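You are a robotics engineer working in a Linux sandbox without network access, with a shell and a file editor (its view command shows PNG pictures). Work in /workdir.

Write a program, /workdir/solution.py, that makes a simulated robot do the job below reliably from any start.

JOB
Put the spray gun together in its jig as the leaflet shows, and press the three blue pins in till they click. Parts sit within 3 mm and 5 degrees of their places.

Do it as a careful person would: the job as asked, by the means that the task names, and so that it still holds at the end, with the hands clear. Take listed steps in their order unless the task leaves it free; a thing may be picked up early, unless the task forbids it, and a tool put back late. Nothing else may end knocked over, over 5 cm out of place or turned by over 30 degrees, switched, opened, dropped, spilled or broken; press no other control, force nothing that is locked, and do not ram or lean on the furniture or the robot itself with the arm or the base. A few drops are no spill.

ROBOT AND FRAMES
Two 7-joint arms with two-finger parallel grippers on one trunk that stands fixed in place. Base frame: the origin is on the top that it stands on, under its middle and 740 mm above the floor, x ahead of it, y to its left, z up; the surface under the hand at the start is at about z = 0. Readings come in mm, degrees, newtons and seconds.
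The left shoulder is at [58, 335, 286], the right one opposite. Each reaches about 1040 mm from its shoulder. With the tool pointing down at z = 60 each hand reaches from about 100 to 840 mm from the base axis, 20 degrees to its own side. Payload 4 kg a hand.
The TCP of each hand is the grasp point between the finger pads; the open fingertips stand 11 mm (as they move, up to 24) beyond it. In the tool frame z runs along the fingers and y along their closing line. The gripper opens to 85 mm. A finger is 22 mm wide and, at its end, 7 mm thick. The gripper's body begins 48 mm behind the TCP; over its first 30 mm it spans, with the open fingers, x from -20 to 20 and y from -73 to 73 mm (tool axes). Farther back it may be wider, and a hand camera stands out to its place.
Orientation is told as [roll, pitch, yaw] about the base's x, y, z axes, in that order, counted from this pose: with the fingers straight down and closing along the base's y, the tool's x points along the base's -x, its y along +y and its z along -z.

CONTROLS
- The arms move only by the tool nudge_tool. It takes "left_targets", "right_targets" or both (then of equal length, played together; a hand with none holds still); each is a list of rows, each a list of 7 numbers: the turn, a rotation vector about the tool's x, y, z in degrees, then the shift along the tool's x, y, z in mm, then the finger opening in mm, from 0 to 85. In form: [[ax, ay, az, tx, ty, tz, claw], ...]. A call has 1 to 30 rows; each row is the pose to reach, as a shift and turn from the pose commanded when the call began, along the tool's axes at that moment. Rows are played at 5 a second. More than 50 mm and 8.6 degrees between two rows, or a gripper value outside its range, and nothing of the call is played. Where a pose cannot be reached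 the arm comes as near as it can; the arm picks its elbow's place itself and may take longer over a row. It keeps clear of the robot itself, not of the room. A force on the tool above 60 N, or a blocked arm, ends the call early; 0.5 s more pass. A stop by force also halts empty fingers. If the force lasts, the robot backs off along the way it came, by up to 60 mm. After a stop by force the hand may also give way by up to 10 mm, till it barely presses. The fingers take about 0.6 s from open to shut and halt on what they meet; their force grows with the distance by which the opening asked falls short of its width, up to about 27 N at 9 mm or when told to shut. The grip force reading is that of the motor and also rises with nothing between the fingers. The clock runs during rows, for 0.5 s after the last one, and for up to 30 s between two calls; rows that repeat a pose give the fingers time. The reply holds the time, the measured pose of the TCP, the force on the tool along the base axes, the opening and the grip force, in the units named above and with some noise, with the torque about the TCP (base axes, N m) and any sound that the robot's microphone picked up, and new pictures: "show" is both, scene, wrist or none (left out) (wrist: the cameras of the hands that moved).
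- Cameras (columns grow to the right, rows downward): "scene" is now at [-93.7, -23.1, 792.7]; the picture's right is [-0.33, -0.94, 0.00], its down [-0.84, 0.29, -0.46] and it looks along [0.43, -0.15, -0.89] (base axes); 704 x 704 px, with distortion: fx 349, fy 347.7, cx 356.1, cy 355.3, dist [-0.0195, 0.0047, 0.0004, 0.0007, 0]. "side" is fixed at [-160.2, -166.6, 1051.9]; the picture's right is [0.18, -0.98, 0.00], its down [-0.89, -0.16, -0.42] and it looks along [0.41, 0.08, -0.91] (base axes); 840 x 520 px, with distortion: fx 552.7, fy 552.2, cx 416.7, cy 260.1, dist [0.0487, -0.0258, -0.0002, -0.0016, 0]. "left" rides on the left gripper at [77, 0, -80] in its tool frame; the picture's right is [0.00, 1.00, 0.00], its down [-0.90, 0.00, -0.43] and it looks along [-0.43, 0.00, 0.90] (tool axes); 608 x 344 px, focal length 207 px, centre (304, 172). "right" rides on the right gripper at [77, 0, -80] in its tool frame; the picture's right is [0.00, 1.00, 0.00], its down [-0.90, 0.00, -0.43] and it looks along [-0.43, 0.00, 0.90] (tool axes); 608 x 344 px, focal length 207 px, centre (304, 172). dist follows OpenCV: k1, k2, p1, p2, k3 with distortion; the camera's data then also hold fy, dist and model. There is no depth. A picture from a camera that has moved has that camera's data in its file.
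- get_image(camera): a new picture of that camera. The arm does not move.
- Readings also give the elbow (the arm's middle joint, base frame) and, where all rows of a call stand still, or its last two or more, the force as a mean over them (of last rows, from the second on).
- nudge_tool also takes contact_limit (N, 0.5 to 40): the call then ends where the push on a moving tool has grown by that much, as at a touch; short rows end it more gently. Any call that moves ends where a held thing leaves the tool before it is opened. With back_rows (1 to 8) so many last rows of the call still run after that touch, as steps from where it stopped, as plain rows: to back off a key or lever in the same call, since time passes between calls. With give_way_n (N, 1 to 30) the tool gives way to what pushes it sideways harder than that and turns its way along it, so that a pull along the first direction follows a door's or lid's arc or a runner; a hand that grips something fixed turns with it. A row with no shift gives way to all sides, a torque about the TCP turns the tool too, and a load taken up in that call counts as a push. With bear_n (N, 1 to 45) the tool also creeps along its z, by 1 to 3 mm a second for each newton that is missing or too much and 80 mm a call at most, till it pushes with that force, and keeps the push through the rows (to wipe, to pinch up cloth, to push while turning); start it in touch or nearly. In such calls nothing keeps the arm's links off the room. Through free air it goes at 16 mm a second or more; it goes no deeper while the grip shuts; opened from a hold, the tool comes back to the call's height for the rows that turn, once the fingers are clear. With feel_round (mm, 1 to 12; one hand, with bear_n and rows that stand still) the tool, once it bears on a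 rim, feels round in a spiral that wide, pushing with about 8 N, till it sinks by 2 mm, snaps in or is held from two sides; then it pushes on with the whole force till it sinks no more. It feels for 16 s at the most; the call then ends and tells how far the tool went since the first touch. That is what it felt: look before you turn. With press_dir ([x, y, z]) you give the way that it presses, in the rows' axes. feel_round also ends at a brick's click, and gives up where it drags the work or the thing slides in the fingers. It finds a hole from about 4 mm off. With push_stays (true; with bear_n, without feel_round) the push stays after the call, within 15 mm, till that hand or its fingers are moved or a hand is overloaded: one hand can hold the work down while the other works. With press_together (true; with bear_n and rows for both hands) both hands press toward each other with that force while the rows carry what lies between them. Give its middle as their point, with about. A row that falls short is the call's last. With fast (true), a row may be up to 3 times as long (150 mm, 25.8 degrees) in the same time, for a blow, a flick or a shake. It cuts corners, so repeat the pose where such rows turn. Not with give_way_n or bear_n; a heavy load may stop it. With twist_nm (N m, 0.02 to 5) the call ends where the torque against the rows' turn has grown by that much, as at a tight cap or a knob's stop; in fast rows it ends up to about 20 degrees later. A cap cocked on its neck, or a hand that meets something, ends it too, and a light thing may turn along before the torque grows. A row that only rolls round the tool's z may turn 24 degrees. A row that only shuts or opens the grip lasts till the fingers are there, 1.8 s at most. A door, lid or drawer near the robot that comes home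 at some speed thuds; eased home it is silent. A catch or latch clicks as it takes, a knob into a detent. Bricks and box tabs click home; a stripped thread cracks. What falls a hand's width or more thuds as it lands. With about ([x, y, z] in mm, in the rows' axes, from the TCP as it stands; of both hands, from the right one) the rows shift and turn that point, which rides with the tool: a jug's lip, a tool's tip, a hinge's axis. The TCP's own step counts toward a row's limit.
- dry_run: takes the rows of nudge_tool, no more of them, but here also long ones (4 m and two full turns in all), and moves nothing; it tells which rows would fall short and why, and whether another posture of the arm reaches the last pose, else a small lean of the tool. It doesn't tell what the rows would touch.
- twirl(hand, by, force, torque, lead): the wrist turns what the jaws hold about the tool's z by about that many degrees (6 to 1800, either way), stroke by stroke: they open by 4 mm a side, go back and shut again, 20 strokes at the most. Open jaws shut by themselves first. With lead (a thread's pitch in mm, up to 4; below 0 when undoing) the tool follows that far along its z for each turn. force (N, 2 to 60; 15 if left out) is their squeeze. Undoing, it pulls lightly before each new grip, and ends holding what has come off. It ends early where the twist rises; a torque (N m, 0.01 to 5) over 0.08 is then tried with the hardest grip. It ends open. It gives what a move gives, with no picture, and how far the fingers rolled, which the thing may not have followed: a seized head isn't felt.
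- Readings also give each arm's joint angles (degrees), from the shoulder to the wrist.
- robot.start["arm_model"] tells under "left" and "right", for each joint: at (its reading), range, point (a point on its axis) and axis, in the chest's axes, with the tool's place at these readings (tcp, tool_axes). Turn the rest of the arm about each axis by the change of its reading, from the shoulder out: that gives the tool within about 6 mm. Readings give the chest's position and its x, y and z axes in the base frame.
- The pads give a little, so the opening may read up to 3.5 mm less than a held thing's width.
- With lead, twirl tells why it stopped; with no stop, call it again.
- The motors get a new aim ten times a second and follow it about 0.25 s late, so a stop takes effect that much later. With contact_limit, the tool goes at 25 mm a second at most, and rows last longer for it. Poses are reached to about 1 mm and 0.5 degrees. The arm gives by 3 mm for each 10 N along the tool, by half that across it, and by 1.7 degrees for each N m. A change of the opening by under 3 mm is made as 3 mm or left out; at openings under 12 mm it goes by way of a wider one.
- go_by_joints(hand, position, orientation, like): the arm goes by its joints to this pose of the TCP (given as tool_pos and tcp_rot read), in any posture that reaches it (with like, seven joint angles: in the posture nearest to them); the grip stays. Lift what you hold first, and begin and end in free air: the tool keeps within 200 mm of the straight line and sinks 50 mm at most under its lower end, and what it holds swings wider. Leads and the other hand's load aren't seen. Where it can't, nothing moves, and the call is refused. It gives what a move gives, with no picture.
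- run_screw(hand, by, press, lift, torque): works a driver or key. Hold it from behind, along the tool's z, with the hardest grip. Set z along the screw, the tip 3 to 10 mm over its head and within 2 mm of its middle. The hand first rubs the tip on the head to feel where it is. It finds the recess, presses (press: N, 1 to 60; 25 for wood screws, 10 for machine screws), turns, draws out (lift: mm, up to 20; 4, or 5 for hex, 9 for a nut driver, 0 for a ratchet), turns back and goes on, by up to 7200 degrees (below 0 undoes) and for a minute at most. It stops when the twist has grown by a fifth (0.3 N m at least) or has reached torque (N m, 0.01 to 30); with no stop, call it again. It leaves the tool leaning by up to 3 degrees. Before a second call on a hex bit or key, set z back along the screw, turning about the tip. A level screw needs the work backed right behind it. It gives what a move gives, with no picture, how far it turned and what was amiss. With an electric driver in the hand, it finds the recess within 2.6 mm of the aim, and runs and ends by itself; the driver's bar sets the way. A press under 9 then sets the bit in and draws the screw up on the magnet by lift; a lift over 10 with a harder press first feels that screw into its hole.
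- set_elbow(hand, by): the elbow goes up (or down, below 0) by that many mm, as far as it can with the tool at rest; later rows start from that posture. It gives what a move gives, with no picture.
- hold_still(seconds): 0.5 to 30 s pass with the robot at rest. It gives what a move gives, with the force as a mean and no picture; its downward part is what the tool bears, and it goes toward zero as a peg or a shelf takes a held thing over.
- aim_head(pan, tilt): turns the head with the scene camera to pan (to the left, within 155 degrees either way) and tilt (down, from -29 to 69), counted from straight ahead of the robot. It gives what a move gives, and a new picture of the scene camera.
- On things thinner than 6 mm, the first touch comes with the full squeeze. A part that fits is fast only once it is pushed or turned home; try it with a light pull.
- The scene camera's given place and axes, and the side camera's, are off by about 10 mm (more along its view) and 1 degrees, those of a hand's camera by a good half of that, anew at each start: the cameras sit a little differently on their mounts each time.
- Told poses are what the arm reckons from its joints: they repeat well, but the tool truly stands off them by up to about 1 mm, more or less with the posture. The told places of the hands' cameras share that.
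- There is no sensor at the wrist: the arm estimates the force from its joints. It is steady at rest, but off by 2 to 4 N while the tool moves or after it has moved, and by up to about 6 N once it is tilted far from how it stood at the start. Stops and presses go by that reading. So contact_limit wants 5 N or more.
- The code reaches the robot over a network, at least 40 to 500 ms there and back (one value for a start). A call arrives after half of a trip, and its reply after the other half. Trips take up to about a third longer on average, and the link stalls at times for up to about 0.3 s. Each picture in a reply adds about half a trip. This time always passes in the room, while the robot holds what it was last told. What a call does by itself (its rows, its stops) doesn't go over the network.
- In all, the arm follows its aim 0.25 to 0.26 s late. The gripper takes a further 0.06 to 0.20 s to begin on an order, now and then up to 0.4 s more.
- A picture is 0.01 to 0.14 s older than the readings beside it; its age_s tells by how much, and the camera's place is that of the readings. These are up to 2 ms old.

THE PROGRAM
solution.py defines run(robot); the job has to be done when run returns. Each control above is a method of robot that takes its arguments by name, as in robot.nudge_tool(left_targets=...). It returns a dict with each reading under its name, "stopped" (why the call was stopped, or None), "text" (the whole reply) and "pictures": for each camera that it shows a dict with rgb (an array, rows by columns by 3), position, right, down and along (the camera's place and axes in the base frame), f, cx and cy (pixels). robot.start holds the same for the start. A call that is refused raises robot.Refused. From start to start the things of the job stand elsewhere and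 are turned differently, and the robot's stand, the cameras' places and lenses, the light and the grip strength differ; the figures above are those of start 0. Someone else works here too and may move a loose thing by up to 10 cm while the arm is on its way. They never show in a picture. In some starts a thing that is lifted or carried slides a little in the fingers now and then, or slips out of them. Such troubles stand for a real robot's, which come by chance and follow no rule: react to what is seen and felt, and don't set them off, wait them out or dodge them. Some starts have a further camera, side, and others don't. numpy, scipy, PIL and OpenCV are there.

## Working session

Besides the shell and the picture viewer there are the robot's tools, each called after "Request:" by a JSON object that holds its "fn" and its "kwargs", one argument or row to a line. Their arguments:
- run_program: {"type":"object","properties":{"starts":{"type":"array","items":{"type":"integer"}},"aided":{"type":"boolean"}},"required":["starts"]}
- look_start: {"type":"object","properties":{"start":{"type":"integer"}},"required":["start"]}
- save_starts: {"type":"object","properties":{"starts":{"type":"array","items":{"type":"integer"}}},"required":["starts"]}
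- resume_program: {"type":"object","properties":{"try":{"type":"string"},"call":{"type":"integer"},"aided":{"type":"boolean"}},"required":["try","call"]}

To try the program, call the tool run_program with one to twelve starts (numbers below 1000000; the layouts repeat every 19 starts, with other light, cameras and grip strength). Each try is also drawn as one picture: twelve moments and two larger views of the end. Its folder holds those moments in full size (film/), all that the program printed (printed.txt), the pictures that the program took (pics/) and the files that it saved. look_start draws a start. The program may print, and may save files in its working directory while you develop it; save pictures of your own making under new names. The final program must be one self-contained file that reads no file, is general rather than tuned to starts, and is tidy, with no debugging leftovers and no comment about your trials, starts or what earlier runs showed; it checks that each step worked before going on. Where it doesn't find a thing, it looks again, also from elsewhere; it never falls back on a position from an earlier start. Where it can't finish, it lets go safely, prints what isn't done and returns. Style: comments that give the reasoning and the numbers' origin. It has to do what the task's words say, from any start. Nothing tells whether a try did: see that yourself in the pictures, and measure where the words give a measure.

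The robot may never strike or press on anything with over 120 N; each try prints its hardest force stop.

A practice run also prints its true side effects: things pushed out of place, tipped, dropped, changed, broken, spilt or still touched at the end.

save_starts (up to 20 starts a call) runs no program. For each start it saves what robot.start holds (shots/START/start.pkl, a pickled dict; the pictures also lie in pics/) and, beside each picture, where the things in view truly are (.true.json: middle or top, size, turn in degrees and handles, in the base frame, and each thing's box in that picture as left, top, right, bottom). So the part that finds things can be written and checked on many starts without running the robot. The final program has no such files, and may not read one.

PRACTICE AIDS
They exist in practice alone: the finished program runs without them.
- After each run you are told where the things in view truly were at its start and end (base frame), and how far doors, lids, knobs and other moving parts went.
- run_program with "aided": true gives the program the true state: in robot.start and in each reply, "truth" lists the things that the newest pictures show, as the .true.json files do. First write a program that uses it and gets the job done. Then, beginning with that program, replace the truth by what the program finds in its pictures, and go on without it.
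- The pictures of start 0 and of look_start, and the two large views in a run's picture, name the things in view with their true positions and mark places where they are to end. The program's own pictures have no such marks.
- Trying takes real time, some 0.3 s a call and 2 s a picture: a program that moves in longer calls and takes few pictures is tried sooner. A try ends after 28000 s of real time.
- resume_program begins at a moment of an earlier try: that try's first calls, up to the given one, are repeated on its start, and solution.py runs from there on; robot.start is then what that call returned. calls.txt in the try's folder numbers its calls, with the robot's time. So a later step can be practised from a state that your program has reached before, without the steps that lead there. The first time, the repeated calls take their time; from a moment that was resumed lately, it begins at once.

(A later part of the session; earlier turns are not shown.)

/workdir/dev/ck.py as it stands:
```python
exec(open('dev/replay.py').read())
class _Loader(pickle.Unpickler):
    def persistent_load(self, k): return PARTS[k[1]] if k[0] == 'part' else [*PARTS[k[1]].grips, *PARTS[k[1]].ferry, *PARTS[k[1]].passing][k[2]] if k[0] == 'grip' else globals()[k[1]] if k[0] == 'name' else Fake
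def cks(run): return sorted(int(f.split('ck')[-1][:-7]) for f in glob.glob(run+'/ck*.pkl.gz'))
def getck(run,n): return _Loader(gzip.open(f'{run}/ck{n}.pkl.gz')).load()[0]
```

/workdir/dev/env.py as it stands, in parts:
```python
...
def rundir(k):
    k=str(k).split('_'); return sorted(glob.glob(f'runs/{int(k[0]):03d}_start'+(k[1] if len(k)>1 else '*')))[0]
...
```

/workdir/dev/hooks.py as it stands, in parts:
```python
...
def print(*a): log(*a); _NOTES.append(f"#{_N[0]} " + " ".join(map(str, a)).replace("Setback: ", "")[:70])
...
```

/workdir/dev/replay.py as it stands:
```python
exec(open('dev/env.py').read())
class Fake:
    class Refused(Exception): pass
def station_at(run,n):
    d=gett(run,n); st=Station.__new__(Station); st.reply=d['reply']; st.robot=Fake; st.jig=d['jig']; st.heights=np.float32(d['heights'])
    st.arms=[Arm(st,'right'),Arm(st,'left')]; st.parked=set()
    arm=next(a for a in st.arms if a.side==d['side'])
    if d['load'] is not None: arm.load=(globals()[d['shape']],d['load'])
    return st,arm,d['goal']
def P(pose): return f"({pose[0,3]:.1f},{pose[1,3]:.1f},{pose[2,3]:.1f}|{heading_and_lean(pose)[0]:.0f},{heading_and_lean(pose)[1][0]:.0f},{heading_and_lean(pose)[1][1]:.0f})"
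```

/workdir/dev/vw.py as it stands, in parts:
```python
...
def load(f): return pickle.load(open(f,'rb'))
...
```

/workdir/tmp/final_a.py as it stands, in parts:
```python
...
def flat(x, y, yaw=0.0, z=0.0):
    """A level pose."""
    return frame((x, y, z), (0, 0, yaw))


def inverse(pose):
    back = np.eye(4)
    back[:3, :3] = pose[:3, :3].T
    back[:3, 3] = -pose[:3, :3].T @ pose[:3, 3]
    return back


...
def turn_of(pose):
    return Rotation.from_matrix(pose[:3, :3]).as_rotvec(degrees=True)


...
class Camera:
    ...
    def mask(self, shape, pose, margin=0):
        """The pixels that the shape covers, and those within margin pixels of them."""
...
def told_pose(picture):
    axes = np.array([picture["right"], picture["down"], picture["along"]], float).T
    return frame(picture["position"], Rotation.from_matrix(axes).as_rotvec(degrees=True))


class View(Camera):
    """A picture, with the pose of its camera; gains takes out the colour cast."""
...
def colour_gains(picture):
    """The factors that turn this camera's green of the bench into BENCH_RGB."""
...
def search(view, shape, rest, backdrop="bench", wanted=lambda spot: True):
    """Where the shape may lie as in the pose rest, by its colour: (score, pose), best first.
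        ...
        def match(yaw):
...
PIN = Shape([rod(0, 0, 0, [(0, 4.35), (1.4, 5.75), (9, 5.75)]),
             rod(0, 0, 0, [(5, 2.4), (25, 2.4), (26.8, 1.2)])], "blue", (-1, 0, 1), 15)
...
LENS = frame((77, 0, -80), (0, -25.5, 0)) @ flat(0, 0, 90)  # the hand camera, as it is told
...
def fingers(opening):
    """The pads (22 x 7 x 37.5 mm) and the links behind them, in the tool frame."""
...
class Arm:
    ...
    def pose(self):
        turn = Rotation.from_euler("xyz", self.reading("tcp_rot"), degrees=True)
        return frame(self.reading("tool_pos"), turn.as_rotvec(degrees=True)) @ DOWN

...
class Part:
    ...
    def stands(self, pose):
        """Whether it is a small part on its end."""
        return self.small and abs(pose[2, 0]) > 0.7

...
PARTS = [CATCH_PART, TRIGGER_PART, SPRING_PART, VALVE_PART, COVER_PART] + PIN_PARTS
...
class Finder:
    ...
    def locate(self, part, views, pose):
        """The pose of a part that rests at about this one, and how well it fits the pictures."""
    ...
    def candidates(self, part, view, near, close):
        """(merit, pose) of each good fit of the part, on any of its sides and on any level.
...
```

Request:
{"fn": "run_program", "kwargs": {
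  "starts": [91,92,93,94,95,96,97,98,99,100]
}}

```text
start 91: the program ran to its end; ended at 506 s after 181 calls; force stops 0; side effects: none; picture: runs/037_start91/film.png
truly, at the start (base frame, mm): safety catch middle [182.0, 148.0, 10.0], turned -64.0 degrees; trigger middle [262.0, -39.0, 10.0], turned -87.0 degrees; gun valve middle [328.0, 14.0, 10.0], turned -89.0 degrees; gun cover middle [166.0, -515.0, 7.0], turned -20.0 degrees; trigger spring middle [376.0, 70.0, 25.0], turned -86.0 degrees; push pin middle [167.0, 4.0, 6.0], turned 149.0 degrees; push pin middle [113.0, -105.0, 6.0], turned -86.0 degrees; push pin middle [473.0, 145.0, 6.0], turned 177.0 degrees; leaflet middle [569.0, -229.0, 133.0], turned -88.0 degrees; pump manifold middle [390.0, 280.0, 28.0], turned -90.0 degrees; parts block middle [354.0, 69.0, 11.0], turned -86.0 degrees; gun shell middle [314.0, -249.0, 20.0], turned -90.0 degrees; plunger seal middle [290.0, 227.0, 5.0], turned -90.0 degrees; plunger seal middle [290.0, 291.0, 5.0], turned -90.0 degrees; brass ring middle [220.0, 227.0, 5.0], turned -90.0 degrees; plunger seal middle [290.0, 355.0, 5.0], turned -90.0 degrees
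truly, at the end (base frame, mm): safety catch middle [247.0, -277.0, 19.0], turned -90.0 degrees; trigger middle [304.0, -248.0, 20.0], turned -91.0 degrees; gun valve middle [299.0, -228.0, 20.0], turned -90.0 degrees; gun cover middle [314.0, -249.0, 27.0], turned -90.0 degrees; trigger spring middle [369.0, -228.0, 20.0], turned -90.0 degrees; push pin middle [372.0, -176.0, 25.0], turned 128.0 degrees; push pin middle [377.0, -312.0, 25.0], turned -125.0 degrees; push pin middle [247.0, -328.0, 26.0], turned -38.0 degrees; ceramic plunger middle [290.0, 685.0, 20.0], turned -90.0 degrees; ceramic plunger middle [290.0, 743.0, 20.0], turned -90.0 degrees; ceramic plunger middle [290.0, 801.0, 20.0], turned -90.0 degrees; brass ring middle [220.0, 355.0, 5.0], turned -90.0 degrees
The spray gun is put together.

start 92: the program ran to its end; ended at 537 s after 179 calls; force stops 0; side effects: none; picture: runs/037_start92/film.png
truly, at the start (base frame, mm): safety catch middle [198.0, -173.0, 10.0], turned -65.0 degrees; trigger middle [324.0, -59.0, 10.0], turned -85.0 degrees; gun valve middle [363.0, -5.0, 10.0], turned -86.0 degrees; gun cover middle [353.0, -492.0, 7.0], turned -92.0 degrees; trigger spring middle [352.0, 73.0, 25.0], turned -87.0 degrees; push pin middle [370.0, 183.0, 6.0], turned 35.0 degrees; push pin middle [494.0, -136.0, 6.0], turned -160.0 degrees; push pin middle [160.0, -90.0, 6.0], turned -17.0 degrees; leaflet middle [626.0, -234.0, 133.0], turned -89.0 degrees; pump manifold middle [440.0, 280.0, 28.0], turned -90.0 degrees; parts block middle [330.0, 72.0, 11.0], turned -87.0 degrees; plunger seal middle [340.0, 227.0, 5.0], turned -90.0 degrees; gun shell middle [364.0, -249.0, 20.0], turned -90.0 degrees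; plunger seal middle [340.0, 291.0, 5.0], turned -90.0 degrees; brass ring middle [270.0, 227.0, 5.0], turned -90.0 degrees; plunger seal middle [340.0, 355.0, 5.0], turned -90.0 degrees
truly, at the end (base frame, mm): safety catch middle [298.0, -276.0, 19.0], turned -90.0 degrees; trigger middle [354.0, -248.0, 20.0], turned -90.0 degrees; gun valve middle [349.0, -227.0, 20.0], turned -90.0 degrees; gun cover middle [364.0, -248.0, 27.0], turned -90.0 degrees; trigger spring middle [420.0, -229.0, 20.0], turned -90.0 degrees; push pin middle [298.0, -327.0, 26.0], turned -71.0 degrees; push pin middle [423.0, -175.0, 25.0], turned -124.0 degrees; push pin middle [428.0, -311.0, 25.0], turned -104.0 degrees; ceramic plunger middle [340.0, 685.0, 20.0], turned -90.0 degrees; ceramic plunger middle [340.0, 743.0, 20.0], turned -90.0 degrees
The spray gun is put together.

start 93: the program ran to its end; ended at 639 s after 215 calls; force stops 0; side effects: none; picture: runs/037_start93/film.png
truly, at the start (base frame, mm): safety catch middle [171.0, 49.0, 10.0], turned -69.0 degrees; trigger middle [203.0, -133.0, 10.0], turned -153.0 degrees; gun valve middle [377.0, 45.0, 10.0], turned -90.0 degrees; gun cover middle [279.0, -533.0, 7.0], turned 17.0 degrees; trigger spring middle [364.0, 51.0, 25.0], turned -87.0 degrees; push pin middle [538.0, 42.0, 6.0], turned 50.0 degrees; push pin middle [496.0, 229.0, 6.0], turned 101.0 degrees; push pin middle [444.0, 191.0, 6.0], turned -145.0 degrees; leaflet middle [600.0, -215.0, 133.0], turned -88.0 degrees; gun shell middle [364.0, -199.0, 20.0], turned -90.0 degrees; pump manifold middle [440.0, 330.0, 28.0], turned -90.0 degrees; parts block middle [342.0, 50.0, 11.0], turned -87.0 degrees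; plunger seal middle [340.0, 277.0, 5.0], turned -90.0 degrees; plunger seal middle [340.0, 341.0, 5.0], turned -90.0 degrees; plunger seal middle [340.0, 405.0, 5.0], turned -90.0 degrees; brass ring middle [270.0, 277.0, 5.0], turned -90.0 degrees
truly, at the end (base frame, mm): safety catch middle [298.0, -226.0, 19.0], turned -91.0 degrees; trigger middle [354.0, -198.0, 20.0], turned -91.0 degrees; gun valve middle [349.0, -177.0, 20.0], turned -91.0 degrees; gun cover middle [365.0, -199.0, 27.0], turned -90.0 degrees; trigger spring middle [420.0, -179.0, 20.0], turned -90.0 degrees; push pin middle [428.0, -262.0, 25.0], turned -81.0 degrees; push pin middle [298.0, -277.0, 25.0], turned 57.0 degrees; push pin middle [423.0, -125.0, 25.0], turned 116.0 degrees; brass ring middle [270.0, 405.0, 5.0], turned -90.0 degrees; plunger seal middle [340.0, 405.0, 5.0], turned -90.0 degrees
The spray gun is put together.

start 94: the program ran to its end; ended at 845 s after 263 calls; force stops 0; side effects: none; picture: runs/037_start94/film.png
truly, at the start (base frame, mm): safety catch middle [244.0, 172.0, 10.0], turned 172.0 degrees; trigger middle [131.0, -26.0, 10.0], turned -98.0 degrees; gun valve middle [277.0, -5.0, 10.0], turned -90.0 degrees; gun cover middle [393.0, -581.0, 7.0], turned -145.0 degrees; trigger spring middle [297.0, 72.0, 25.0], turned -87.0 degrees; push pin middle [106.0, 30.0, 6.0], turned -37.0 degrees; push pin middle [120.0, -245.0, 6.0], turned -86.0 degrees; push pin middle [31.0, -190.0, 6.0], turned 125.0 degrees; leaflet middle [507.0, -200.0, 133.0], turned -88.0 degrees; parts block middle [275.0, 71.0, 11.0], turned -87.0 degrees; pump manifold middle [340.0, 280.0, 28.0], turned -90.0 degrees; plunger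 seal middle [240.0, 227.0, 5.0], turned -90.0 degrees; gun shell middle [264.0, -249.0, 20.0], turned -90.0 degrees; plunger seal middle [240.0, 291.0, 5.0], turned -90.0 degrees; brass ring middle [170.0, 227.0, 5.0], turned -90.0 degrees; plunger seal middle [240.0, 355.0, 5.0], turned -90.0 degrees
truly, at the end (base frame, mm): safety catch middle [197.0, -277.0, 19.0], turned -91.0 degrees; trigger middle [253.0, -249.0, 20.0], turned -91.0 degrees; gun valve middle [249.0, -228.0, 20.0], turned -90.0 degrees; gun cover middle [264.0, -249.0, 27.0], turned -90.0 degrees; trigger spring middle [319.0, -228.0, 20.0], turned -90.0 degrees; push pin middle [198.0, -328.0, 26.0], turned 125.0 degrees; push pin middle [322.0, -176.0, 25.0], turned 113.0 degrees; push pin middle [327.0, -312.0, 25.0], turned 146.0 degrees; ceramic plunger middle [240.0, 801.0, 20.0], turned -90.0 degrees; brass ring middle [170.0, 355.0, 5.0], turned -90.0 degrees; plunger seal middle [240.0, 355.0, 5.0], turned -90.0 degrees; leaflet middle [529.0, 520.0, 133.0], turned -90.0 degrees
Setback: the trigger isn't where it was.
Setback: the valve doesn't seem to sit right.
Setback: the cover doesn't go down to its place.
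Setback: the cover doesn't go down to its place.
The spray gun is put together.

start 95: the program ran to its end; ended at 646 s after 196 calls; force stops 0; side effects: none; picture: runs/037_start95/film.png
truly, at the start (base frame, mm): safety catch middle [162.0, -141.0, 10.0], turned 101.0 degrees; trigger middle [322.0, 221.0, 10.0], turned 88.0 degrees; gun valve middle [471.0, 55.0, 10.0], turned -91.0 degrees; gun cover middle [264.0, -448.0, 7.0], turned 7.0 degrees; trigger spring middle [507.0, 131.0, 25.0], turned -95.0 degrees; push pin middle [326.0, 29.0, 6.0], turned -3.0 degrees; push pin middle [101.0, 185.0, 6.0], turned 50.0 degrees; push pin middle [112.0, 46.0, 6.0], turned -118.0 degrees; leaflet middle [609.0, -291.0, 133.0], turned -85.0 degrees; gun shell middle [364.0, -199.0, 20.0], turned -90.0 degrees; parts block middle [485.0, 133.0, 11.0], turned -95.0 degrees; pump manifold middle [440.0, 330.0, 28.0], turned -90.0 degrees; plunger seal middle [340.0, 277.0, 5.0], turned -90.0 degrees; brass ring middle [270.0, 277.0, 5.0], turned -90.0 degrees; plunger seal middle [340.0, 341.0, 5.0], turned -90.0 degrees; brass ring middle [270.0, 341.0, 5.0], turned -90.0 degrees
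truly, at the end (base frame, mm): safety catch middle [298.0, -226.0, 19.0], turned -92.0 degrees; trigger middle [354.0, -198.0, 20.0], turned -90.0 degrees; gun valve middle [349.0, -177.0, 20.0], turned -90.0 degrees; gun cover middle [364.0, -198.0, 27.0], turned -90.0 degrees; trigger spring middle [419.0, -179.0, 20.0], turned -90.0 degrees; push pin middle [423.0, -125.0, 25.0], turned 137.0 degrees; push pin middle [298.0, -277.0, 26.0], turned -16.0 degrees; push pin middle [428.0, -261.0, 25.0], turned -86.0 degrees; brass ring middle [270.0, 405.0, 5.0], turned -90.0 degrees; plunger seal middle [340.0, 405.0, 5.0], turned -90.0 degrees
The spray gun is put together.

start 96: the program ran to its end; ended at 631 s after 228 calls; force stops 0; side effects: none; picture: runs/037_start96/film.png
truly, at the start (base frame, mm): safety catch middle [218.0, 65.0, 10.0], turned -68.0 degrees; trigger middle [349.0, 30.0, 10.0], turned -89.0 degrees; gun valve middle [377.0, 45.0, 10.0], turned -90.0 degrees; gun cover middle [242.0, -554.0, 7.0], turned 96.0 degrees; trigger spring middle [407.0, 121.0, 25.0], turned -92.0 degrees; push pin middle [430.0, 193.0, 6.0], turned -41.0 degrees; push pin middle [233.0, -106.0, 6.0], turned 68.0 degrees; push pin middle [173.0, 174.0, 6.0], turned -48.0 degrees; parts block middle [385.0, 122.0, 11.0], turned -92.0 degrees; leaflet middle [603.0, -239.0, 133.0], turned -87.0 degrees; gun shell middle [364.0, -199.0, 20.0], turned -90.0 degrees; pump manifold middle [440.0, 330.0, 28.0], turned -90.0 degrees; plunger seal middle [340.0, 277.0, 5.0], turned -90.0 degrees; brass ring middle [270.0, 277.0, 5.0], turned -90.0 degrees; plunger seal middle [340.0, 341.0, 5.0], turned -90.0 degrees; brass ring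 middle [270.0, 341.0, 5.0], turned -90.0 degrees
truly, at the end (base frame, mm): safety catch middle [298.0, -226.0, 19.0], turned -90.0 degrees; trigger middle [354.0, -197.0, 20.0], turned -90.0 degrees; gun valve middle [349.0, -176.0, 20.0], turned -90.0 degrees; gun cover middle [364.0, -198.0, 27.0], turned -90.0 degrees; trigger spring middle [419.0, -177.0, 20.0], turned -90.0 degrees; push pin middle [298.0, -277.0, 25.0], turned -171.0 degrees; push pin middle [423.0, -125.0, 25.0], turned -176.0 degrees; push pin middle [428.0, -261.0, 25.0], turned -118.0 degrees; brass ring middle [270.0, 405.0, 5.0], turned -90.0 degrees; plunger seal middle [340.0, 405.0, 5.0], turned -90.0 degrees
Setback: the pin 3 isn't where it was.
The spray gun is put together.

start 97: the program ran to its end; ended at 633 s after 253 calls; force stops 0; side effects: none; picture: runs/037_start97/film.png
truly, at the start (base frame, mm): safety catch middle [184.0, 5.0, 10.0], turned -108.0 degrees; trigger middle [502.0, -62.0, 10.0], turned 2.0 degrees; gun valve middle [377.0, 95.0, 10.0], turned -90.0 degrees; gun cover middle [315.0, -458.0, 7.0], turned 113.0 degrees; trigger spring middle [373.0, 127.0, 25.0], turned -109.0 degrees; push pin middle [93.0, 79.0, 6.0], turned 55.0 degrees; push pin middle [191.0, 238.0, 6.0], turned 106.0 degrees; push pin middle [168.0, -136.0, 6.0], turned 172.0 degrees; pump manifold middle [440.0, 380.0, 28.0], turned -90.0 degrees; leaflet middle [629.0, -150.0, 133.0], turned -90.0 degrees; gun shell middle [364.0, -149.0, 20.0], turned -90.0 degrees; plunger seal middle [340.0, 327.0, 5.0], turned -90.0 degrees; plunger seal middle [340.0, 391.0, 5.0], turned -90.0 degrees; plunger seal middle [340.0, 455.0, 5.0], turned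 -90.0 degrees; parts block middle [352.0, 134.0, 11.0], turned -109.0 degrees; brass ring middle [270.0, 327.0, 5.0], turned -90.0 degrees
truly, at the end (base frame, mm): safety catch middle [297.0, -176.0, 19.0], turned -90.0 degrees; trigger middle [353.0, -148.0, 20.0], turned -90.0 degrees; gun valve middle [348.0, -127.0, 20.0], turned -90.0 degrees; gun cover middle [363.0, -149.0, 27.0], turned -90.0 degrees; trigger spring middle [419.0, -127.0, 20.0], turned -89.0 degrees; push pin middle [428.0, -211.0, 25.0], turned 119.0 degrees; push pin middle [13.0, -289.0, 6.0], turned 64.0 degrees; push pin middle [422.0, -75.0, 25.0], turned -157.0 degrees; ceramic plunger middle [340.0, 785.0, 20.0], turned -90.0 degrees; brass ring middle [270.0, 455.0, 5.0], turned -90.0 degrees; ceramic plunger middle [340.0, 843.0, 20.0], turned -90.0 degrees; plunger seal middle [340.0, 455.0, 5.0], turned -90.0 degrees; brass ring middle [270.0, 391.0, 5.0], turned -90.0 degrees; ceramic plunger middle [340.0, 901.0, 20.0], turned -90.0 degrees; plunger seal middle [340.0, 391.0, 5.0], turned -90.0 degrees
Setback: the safety catch isn't where it was.
Setback: stopped (right hand): the held thing left the tool.
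Setback: stopped (right hand): the held thing left the tool.
Setback: the fingers didn't close on the pin 3.
Setback: no hand can take the pin 3 as it lies.
Setback: no hand can take the pin 3 as it lies.
Setback: no hand can take the pin 3 as it lies.
Setback: no hand can take the pin 3 as it lies.
Setback: no hand can take the pin 3 as it lies.
Setback: no hand can take the pin 3 as it lies.
Setback: no hand can take the pin 3 as it lies.
Not done: pin 3.

start 98: the program ran to its end; ended at 572 s after 190 calls; force stops 0; side effects: none; picture: runs/037_start98/film.png
truly, at the start (base frame, mm): safety catch middle [226.0, -46.0, 10.0], turned -39.0 degrees; trigger middle [192.0, -191.0, 10.0], turned 160.0 degrees; gun valve middle [374.0, 78.0, 10.0], turned -92.0 degrees; gun cover middle [205.0, -502.0, 7.0], turned 14.0 degrees; trigger spring middle [359.0, 107.0, 25.0], turned -108.0 degrees; push pin middle [380.0, -59.0, 6.0], turned -135.0 degrees; push pin middle [325.0, 216.0, 6.0], turned 153.0 degrees; push pin middle [166.0, 78.0, 6.0], turned 174.0 degrees; pump manifold middle [440.0, 330.0, 28.0], turned -90.0 degrees; plunger seal middle [340.0, 277.0, 5.0], turned -90.0 degrees; leaflet middle [610.0, -220.0, 133.0], turned -94.0 degrees; plunger seal middle [340.0, 341.0, 5.0], turned -90.0 degrees; plunger seal middle [340.0, 405.0, 5.0], turned -90.0 degrees; gun shell middle [364.0, -199.0, 20.0], turned -90.0 degrees; brass ring middle [270.0, 277.0, 5.0], turned -90.0 degrees; brass ring middle [270.0, 341.0, 5.0], turned -90.0 degrees
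truly, at the end (base frame, mm): safety catch middle [298.0, -226.0, 19.0], turned -89.0 degrees; trigger middle [354.0, -198.0, 20.0], turned -90.0 degrees; gun valve middle [349.0, -177.0, 20.0], turned -90.0 degrees; gun cover middle [365.0, -198.0, 27.0], turned -90.0 degrees; trigger spring middle [419.0, -178.0, 20.0], turned -90.0 degrees; push pin middle [423.0, -125.0, 25.0], turned 111.0 degrees; push pin middle [298.0, -277.0, 25.0], turned 91.0 degrees; push pin middle [428.0, -261.0, 25.0], turned 109.0 degrees; brass ring middle [270.0, 405.0, 5.0], turned -90.0 degrees; plunger seal middle [340.0, 405.0, 5.0], turned -90.0 degrees
Setback: the trigger isn't where it was.
Setback: the valve doesn't seem to sit right.
The spray gun is put together.

start 99: the program ran to its end; ended at 754 s after 286 calls; force stops 0; side effects: none; picture: runs/037_start99/film.png
truly, at the start (base frame, mm): safety catch middle [122.0, 219.0, 10.0], turned 76.0 degrees; trigger middle [340.0, 42.0, 10.0], turned -77.0 degrees; gun valve middle [377.0, 95.0, 10.0], turned -90.0 degrees; gun cover middle [295.0, -458.0, 7.0], turned 172.0 degrees; trigger spring middle [414.0, 173.0, 25.0], turned -87.0 degrees; push pin middle [163.0, -131.0, 6.0], turned 63.0 degrees; push pin middle [101.0, 118.0, 6.0], turned 128.0 degrees; push pin middle [377.0, 274.0, 6.0], turned -67.0 degrees; gun shell middle [364.0, -149.0, 20.0], turned -90.0 degrees; leaflet middle [602.0, -133.0, 133.0], turned -90.0 degrees; pump manifold middle [440.0, 380.0, 28.0], turned -90.0 degrees; parts block middle [392.0, 172.0, 11.0], turned -87.0 degrees; plunger seal middle [340.0, 327.0, 5.0], turned -90.0 degrees; plunger seal middle [340.0, 391.0, 5.0], turned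 -90.0 degrees; brass ring middle [270.0, 327.0, 5.0], turned -90.0 degrees; plunger seal middle [340.0, 455.0, 5.0], turned -90.0 degrees
truly, at the end (base frame, mm): safety catch middle [298.0, -176.0, 19.0], turned -89.0 degrees; trigger middle [354.0, -148.0, 20.0], turned -90.0 degrees; gun valve middle [349.0, -127.0, 20.0], turned -90.0 degrees; gun cover middle [364.0, -149.0, 27.0], turned -90.0 degrees; trigger spring middle [420.0, -128.0, 20.0], turned -90.0 degrees; push pin middle [423.0, -75.0, 25.0], turned -180.0 degrees; push pin middle [428.0, -211.0, 25.0], turned 78.0 degrees; push pin middle [298.0, -227.0, 25.0], turned 143.0 degrees; brass ring middle [270.0, 455.0, 5.0], turned -90.0 degrees; ceramic plunger middle [340.0, 843.0, 20.0], turned -90.0 degrees; plunger seal middle [340.0, 455.0, 5.0], turned -90.0 degrees; brass ring middle [270.0, 391.0, 5.0], turned -90.0 degrees; ceramic plunger middle [340.0, 901.0, 20.0], turned -90.0 degrees
Setback: the cover slipped out of the fingers.
Setback: stopped (right hand): the held thing left the tool.
Setback: the fingers don't get down to the pin 2.
Setback: the pin 3 isn't where it was.
The spray gun is put together.

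start 100: the program ran to its end; ended at 713 s after 235 calls; force stops 0; side effects: none; picture: runs/037_start100/film.png
truly, at the start (base frame, mm): safety catch middle [355.0, 234.0, 10.0], turned -20.0 degrees; trigger middle [109.0, -8.0, 10.0], turned -30.0 degrees; gun valve middle [327.0, 95.0, 10.0], turned -90.0 degrees; gun cover middle [285.0, -426.0, 7.0], turned -117.0 degrees; trigger spring middle [335.0, 111.0, 25.0], turned -64.0 degrees; push pin middle [230.0, 250.0, 6.0], turned 161.0 degrees; push pin middle [182.0, -34.0, 6.0], turned 121.0 degrees; push pin middle [463.0, 244.0, 6.0], turned -93.0 degrees; leaflet middle [551.0, -78.0, 133.0], turned -92.0 degrees; gun shell middle [314.0, -149.0, 20.0], turned -90.0 degrees; pump manifold middle [390.0, 380.0, 28.0], turned -90.0 degrees; parts block middle [315.0, 102.0, 11.0], turned -64.0 degrees; plunger seal middle [290.0, 327.0, 5.0], turned -90.0 degrees; plunger seal middle [290.0, 391.0, 5.0], turned -90.0 degrees; brass ring middle [220.0, 327.0, 5.0], turned -90.0 degrees; brass ring middle [220.0, 391.0, 5.0], turned -90.0 degrees
truly, at the end (base frame, mm): safety catch middle [248.0, -176.0, 19.0], turned -91.0 degrees; trigger middle [305.0, -148.0, 20.0], turned -90.0 degrees; gun valve middle [299.0, -127.0, 20.0], turned -90.0 degrees; gun cover middle [315.0, -148.0, 27.0], turned -90.0 degrees; trigger spring middle [370.0, -129.0, 20.0], turned -90.0 degrees; push pin middle [378.0, -211.0, 25.0], turned -130.0 degrees; push pin middle [373.0, -75.0, 25.0], turned 139.0 degrees; push pin middle [248.0, -227.0, 25.0], turned 82.0 degrees; brass ring middle [220.0, 455.0, 5.0], turned -90.0 degrees; ceramic plunger middle [290.0, 843.0, 20.0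], turned -90.0 degrees; plunger seal middle [290.0, 455.0, 5.0], turned -90.0 degrees; brass ring middle [220.0, 391.0, 5.0], turned -90.0 degrees; ceramic plunger middle [290.0, 901.0, 20.0], turned -90.0 degrees; plunger seal middle [290.0, 391.0, 5.0], turned -90.0 degrees
Setback: stopped (right hand): the held thing left the tool.
The spray gun is put together.
```

View /workdir/runs/037_start97/film.png

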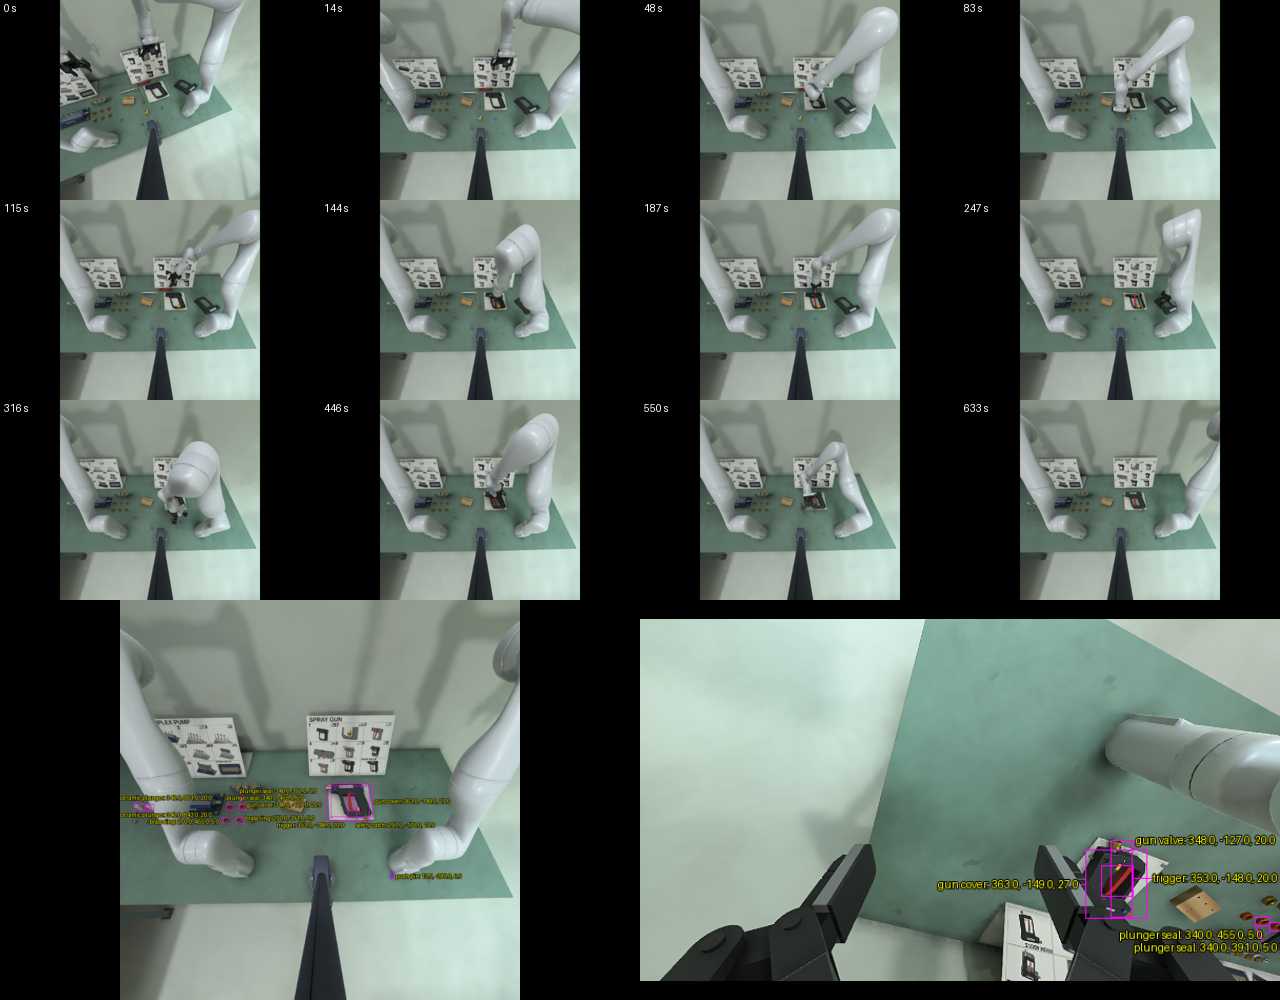

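```bash
cd /workdir && ls runs/037_start97 runs/037_start97/pics | tail -30; tail -75 runs/037_start97/calls.txt | cut -c1-220
```

```text
235_right.json
235_right.png
238_right.json
238_right.png
249_right.json
249_right.png
251_right.json
251_right.png
258_right.json
258_right.png
262_right.json
262_right.png
266_scene.json
266_scene.png
267_scene.json
267_scene.png
270_right.json
270_right.png
275_right.json
275_right.png
278_right.json
278_right.png
281_right.json
281_right.png
285_right.json
285_right.png
288_right.json
288_right.png
291_right.json
291_right.png
175 456.4 s nudge_tool
176 459.1 s nudge_tool
177 463.8 s go_by_joints
178 464.0 s get_image
179 469.8 s go_by_joints
180 470.0 s get_image
181 472.8 s go_by_joints
182 473.0 s get_image
183 478.3 s nudge_tool
184 480.2 s nudge_tool
185 482.3 s nudge_tool
186 485.6 s go_by_joints
187 487.5 s nudge_tool
188 488.8 s nudge_tool
189 491.8 s nudge_tool
190 495.0 s go_by_joints
191 495.3 s get_image
192 500.9 s go_by_joints
193 502.6 s go_by_joints
194 502.9 s get_image
195 506.2 s go_by_joints
196 508.5 s go_by_joints
197 508.7 s get_image
198 513.4 s nudge_tool
199 514.9 s nudge_tool
200 517.2 s nudge_tool
201 522.2 s go_by_joints
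202 524.1 s nudge_tool
203 525.5 s nudge_tool
204 528.4 s nudge_tool
205 534.7 s go_by_joints
206 534.9 s get_image
207 539.3 s go_by_joints
208 539.5 s get_image
209 544.1 s nudge_tool
210 545.6 s nudge_tool
211 547.1 s nudge_tool
212 550.2 s nudge_tool
213 553.6 s go_by_joints
214 553.8 s get_image
215 558.9 s go_by_joints
216 560.1 s go_by_joints
217 562.4 s go_by_joints
218 562.6 s get_image
219 568.0 s go_by_joints
220 574.6 s go_by_joints
221 576.5 s go_by_joints
222 577.7 s aim_head
223 578.0 s get_image
224 585.4 s go_by_joints
225 589.4 s go_by_joints
226 589.6 s get_image
227 593.2 s go_by_joints
228 594.2 s go_by_joints
229 595.2 s go_by_joints
230 596.1 s go_by_joints
231 596.3 s get_image
232 599.6 s go_by_joints
233 600.5 s go_by_joints
234 600.7 s get_image
235 604.2 s go_by_joints
236 605.2 s go_by_joints
237 605.4 s get_image
238 608.5 s go_by_joints
239 609.4 s go_by_joints
240 609.6 s get_image
241 612.8 s go_by_joints
242 613.7 s go_by_joints
243 613.9 s get_image
244 616.8 s go_by_joints
245 617.7 s go_by_joints
246 617.9 s get_image
247 621.4 s go_by_joints
248 630.3 s go_by_joints
249 632.9 s go_by_joints
```

```bash
cd /workdir && ls runs/037_start97/pics | grep png | tail -22 | tr '\n' ' '; python3 - <<'E'
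import cv2,glob,numpy as np,json
fs=sorted(glob.glob('runs/037_start97/pics/*_right.png'))[-14:-2]
ims=[]
for f in fs:
    im=cv2.imread(f); j=json.load(open(f[:-3]+'json')); cv2.putText(im,f.split('/')[-1][:3]+str(np.round(j['position'])),(5,20),0,0.6,(0,255,255),2); ims.append(cv2.resize(im,None,fx=.75,fy=.75))
cv2.imwrite('tmp/a.png',np.vstack([np.hstack(ims[i:i+3]) for i in range(0,12,3)]))
E
```

```text
194_right.png 204_right.png 209_right.png 215_right.png 218_right.png 220_right.png 232_right.png 235_right.png 238_right.png 249_right.png 251_right.png 258_right.png 262_right.png 266_scene.png 267_scene.png 270_right.png 275_right.png 278_right.png 281_right.png 285_right.png 288_right.png 291_right.png 
```

View /workdir/tmp/a.png

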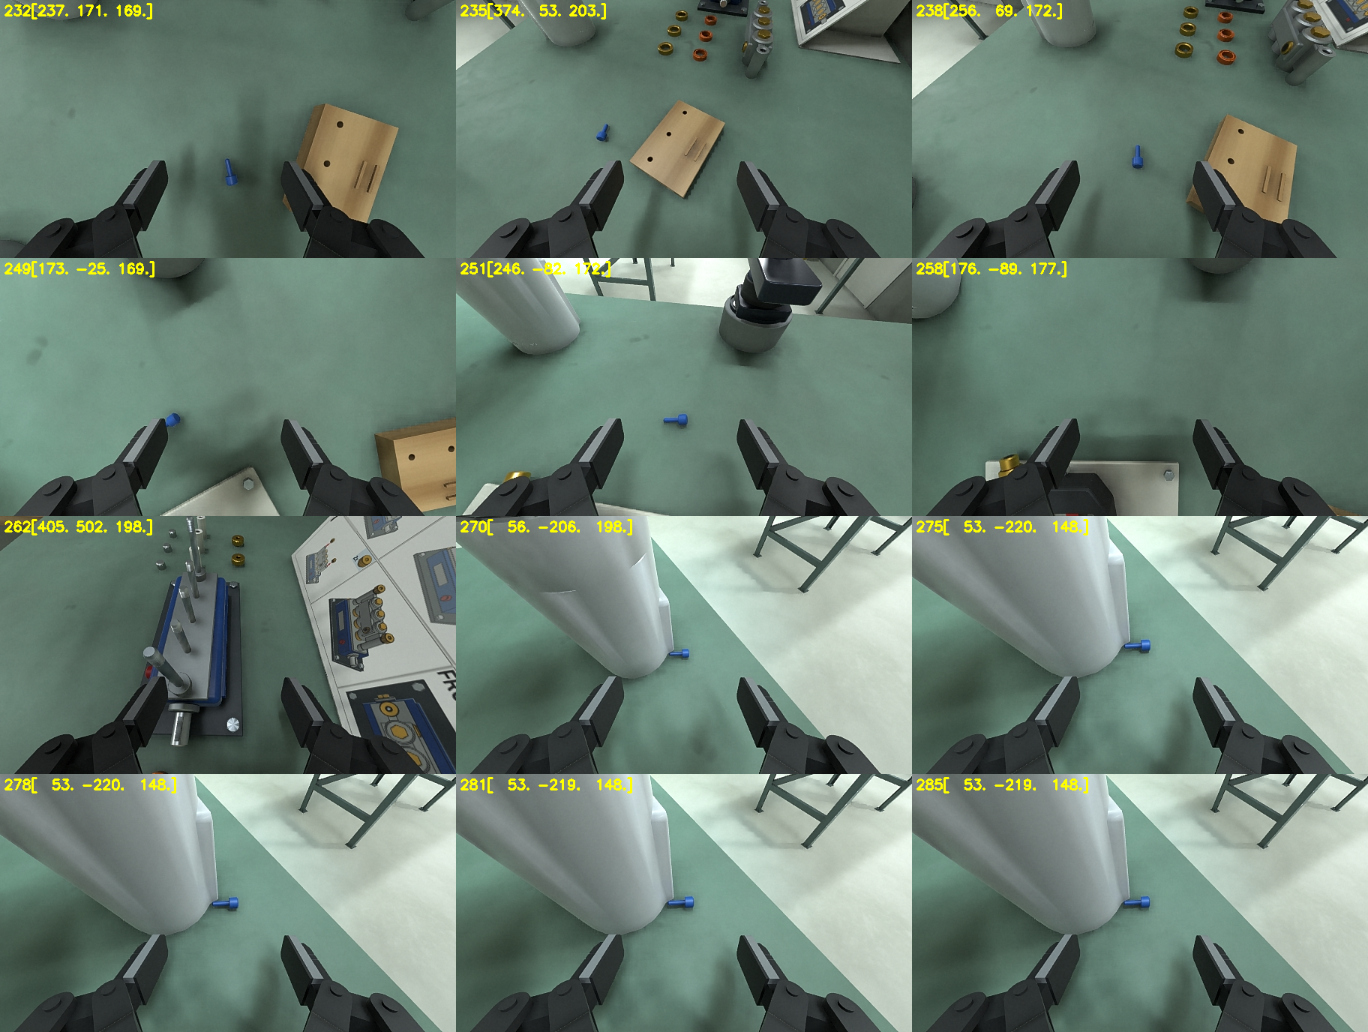

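```bash
cd /workdir && cat runs/037_start97/pics/251_right.json; echo; sed -n '195,215p' runs/037_start97/calls.txt | cut -c1-300; ls runs/037_start97; cat > tmp/r.py <<'E'
exec(open('dev/ck.py').read())
R='runs/037_start97/pics/'
def pv(name,gains=None):
    j=json.load(open(R+name+'.json')); j['rgb']=cv2.imread(R+name+'.png')[...,::-1]
    v=View(j,told_pose(j),colour_gains(j) if gains is None else gains); 
    tool=v.pose@inverse(LENS); v.hidden=v.mask(fingers(85),tool,2); v.tool=tool; return v,j
_,j0=pv('232_right'); g=colour_gains(j0)
a,_=pv('249_right',g); b,_=pv('251_right',g)
print(P(a.tool),P(b.tool))
job=getck(rundir('35_86'),146); job.station.jig=flat(364,-149,-90); F=job.finder; part=PARTS[7]
for v in (a,b):
    for m,p in F.candidates(part,v,np.array([170,-60,5.]),lambda s:np.linalg.norm((s-(170,-60,5))[:2])<150): print(round(m,2),p[:3,3],turn_of(p),part.stands(p), F.locate(part,[b],p)[1], F.locate(part,[b],p)[0][:3,3])
    print()
E
python3 tmp/r.py
```

```text
{"position": [246.5, -81.6, 171.7], "right": [-0.1325, 0.9912, -0.0], "down": [0.8164, 0.1091, -0.5671], "along": [-0.562, -0.0751, -0.8236], "f": 206.8, "cx": 304.0, "cy": 172.0, "age_s": 0.043}
195 506.2 s go_by_joints
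196 508.5 s go_by_joints
197 508.7 s get_image
198 513.4 s nudge_tool
199 514.9 s nudge_tool
200 517.2 s nudge_tool
201 522.2 s go_by_joints
202 524.1 s nudge_tool
203 525.5 s nudge_tool
204 528.4 s nudge_tool
205 534.7 s go_by_joints
206 534.9 s get_image
207 539.3 s go_by_joints
208 539.5 s get_image
209 544.1 s nudge_tool
210 545.6 s nudge_tool
211 547.1 s nudge_tool
212 550.2 s nudge_tool
213 553.6 s go_by_joints
214 553.8 s get_image
215 558.9 s go_by_joints
calls.txt
film
film.png
pics
printed.txt
solution.py
(204.8,-42.8,64.1|-30,0,25) (215.9,-85.7,65.0|8,0,60)
0.82 [176.2  -92.95   0.  ] [-13.13 -89.3  -13.13] True 0.5217391304347826 [177.49 -92.27  -0.  ]

1.72 [177.11 -87.52   6.6 ] [  4.03   4.61 -82.21] False 1.0 [177.1  -87.52   6.65]
0.99 [177.63 -92.19  -0.  ] [ -8.33 -89.72  -8.33] True 0.5909090909090909 [177.63 -92.19  -0.01]
```

```bash
cd /workdir && python3 - <<'E'
import glob,re
# sight fits of pins that were planned as standing: the last 'fit ... PIN' before the descent
for f in sorted(glob.glob('runs/0[23]*/log.txt')):
    L=open(f).read().split('\n'); pin=False
    for i,l in enumerate(L):
        if l.startswith('====='): pin='pin' in l
        m=re.match(r'    options \(([-\d.]+),([-\d.]+),([-\d.]+)\|\[(.*?)\]\) 0 ',l)
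        if pin and m and abs(float(m.group(4).split()[1]))>50:
            nxt=[x for x in L[i+1:i+14]]
            fits=[x.split()[-1] for x in nxt if x.startswith('    fit') and 'PIN' in x]
            gaps=[re.search(r'gap ([\d.]+)',x).group(1) for x in nxt if ' nu ' in x]
            print(f[5:17],m.group(1,2,3),fits[:2],gaps[:3],[x[:50] for x in nxt if 'Setback' in x])
E
```

```text
028_start50/ ('628.7', '-72.4', '0.0') ['1.00/22'] ['19.2', '4.7', '4.7'] []
030_start68/ ('378.8', '15.1', '0.0') ['0.48/21'] ['19.0', '0.0', '6.1'] ["Setback: the fingers didn't close on the pin 1."]
030_start68/ ('367.6', '22.6', '0.0') ['0.80/25'] ['18.4', '4.8', '4.8'] []
031_start69/ ('630.2', '-70.8', '0.0') ['0.77/22'] ['18.8', '5.0', '5.0'] []
036_start183 ('624.4', '-77.3', '0.0') ['1.00/24'] ['18.4', '4.8', '4.8'] []
```

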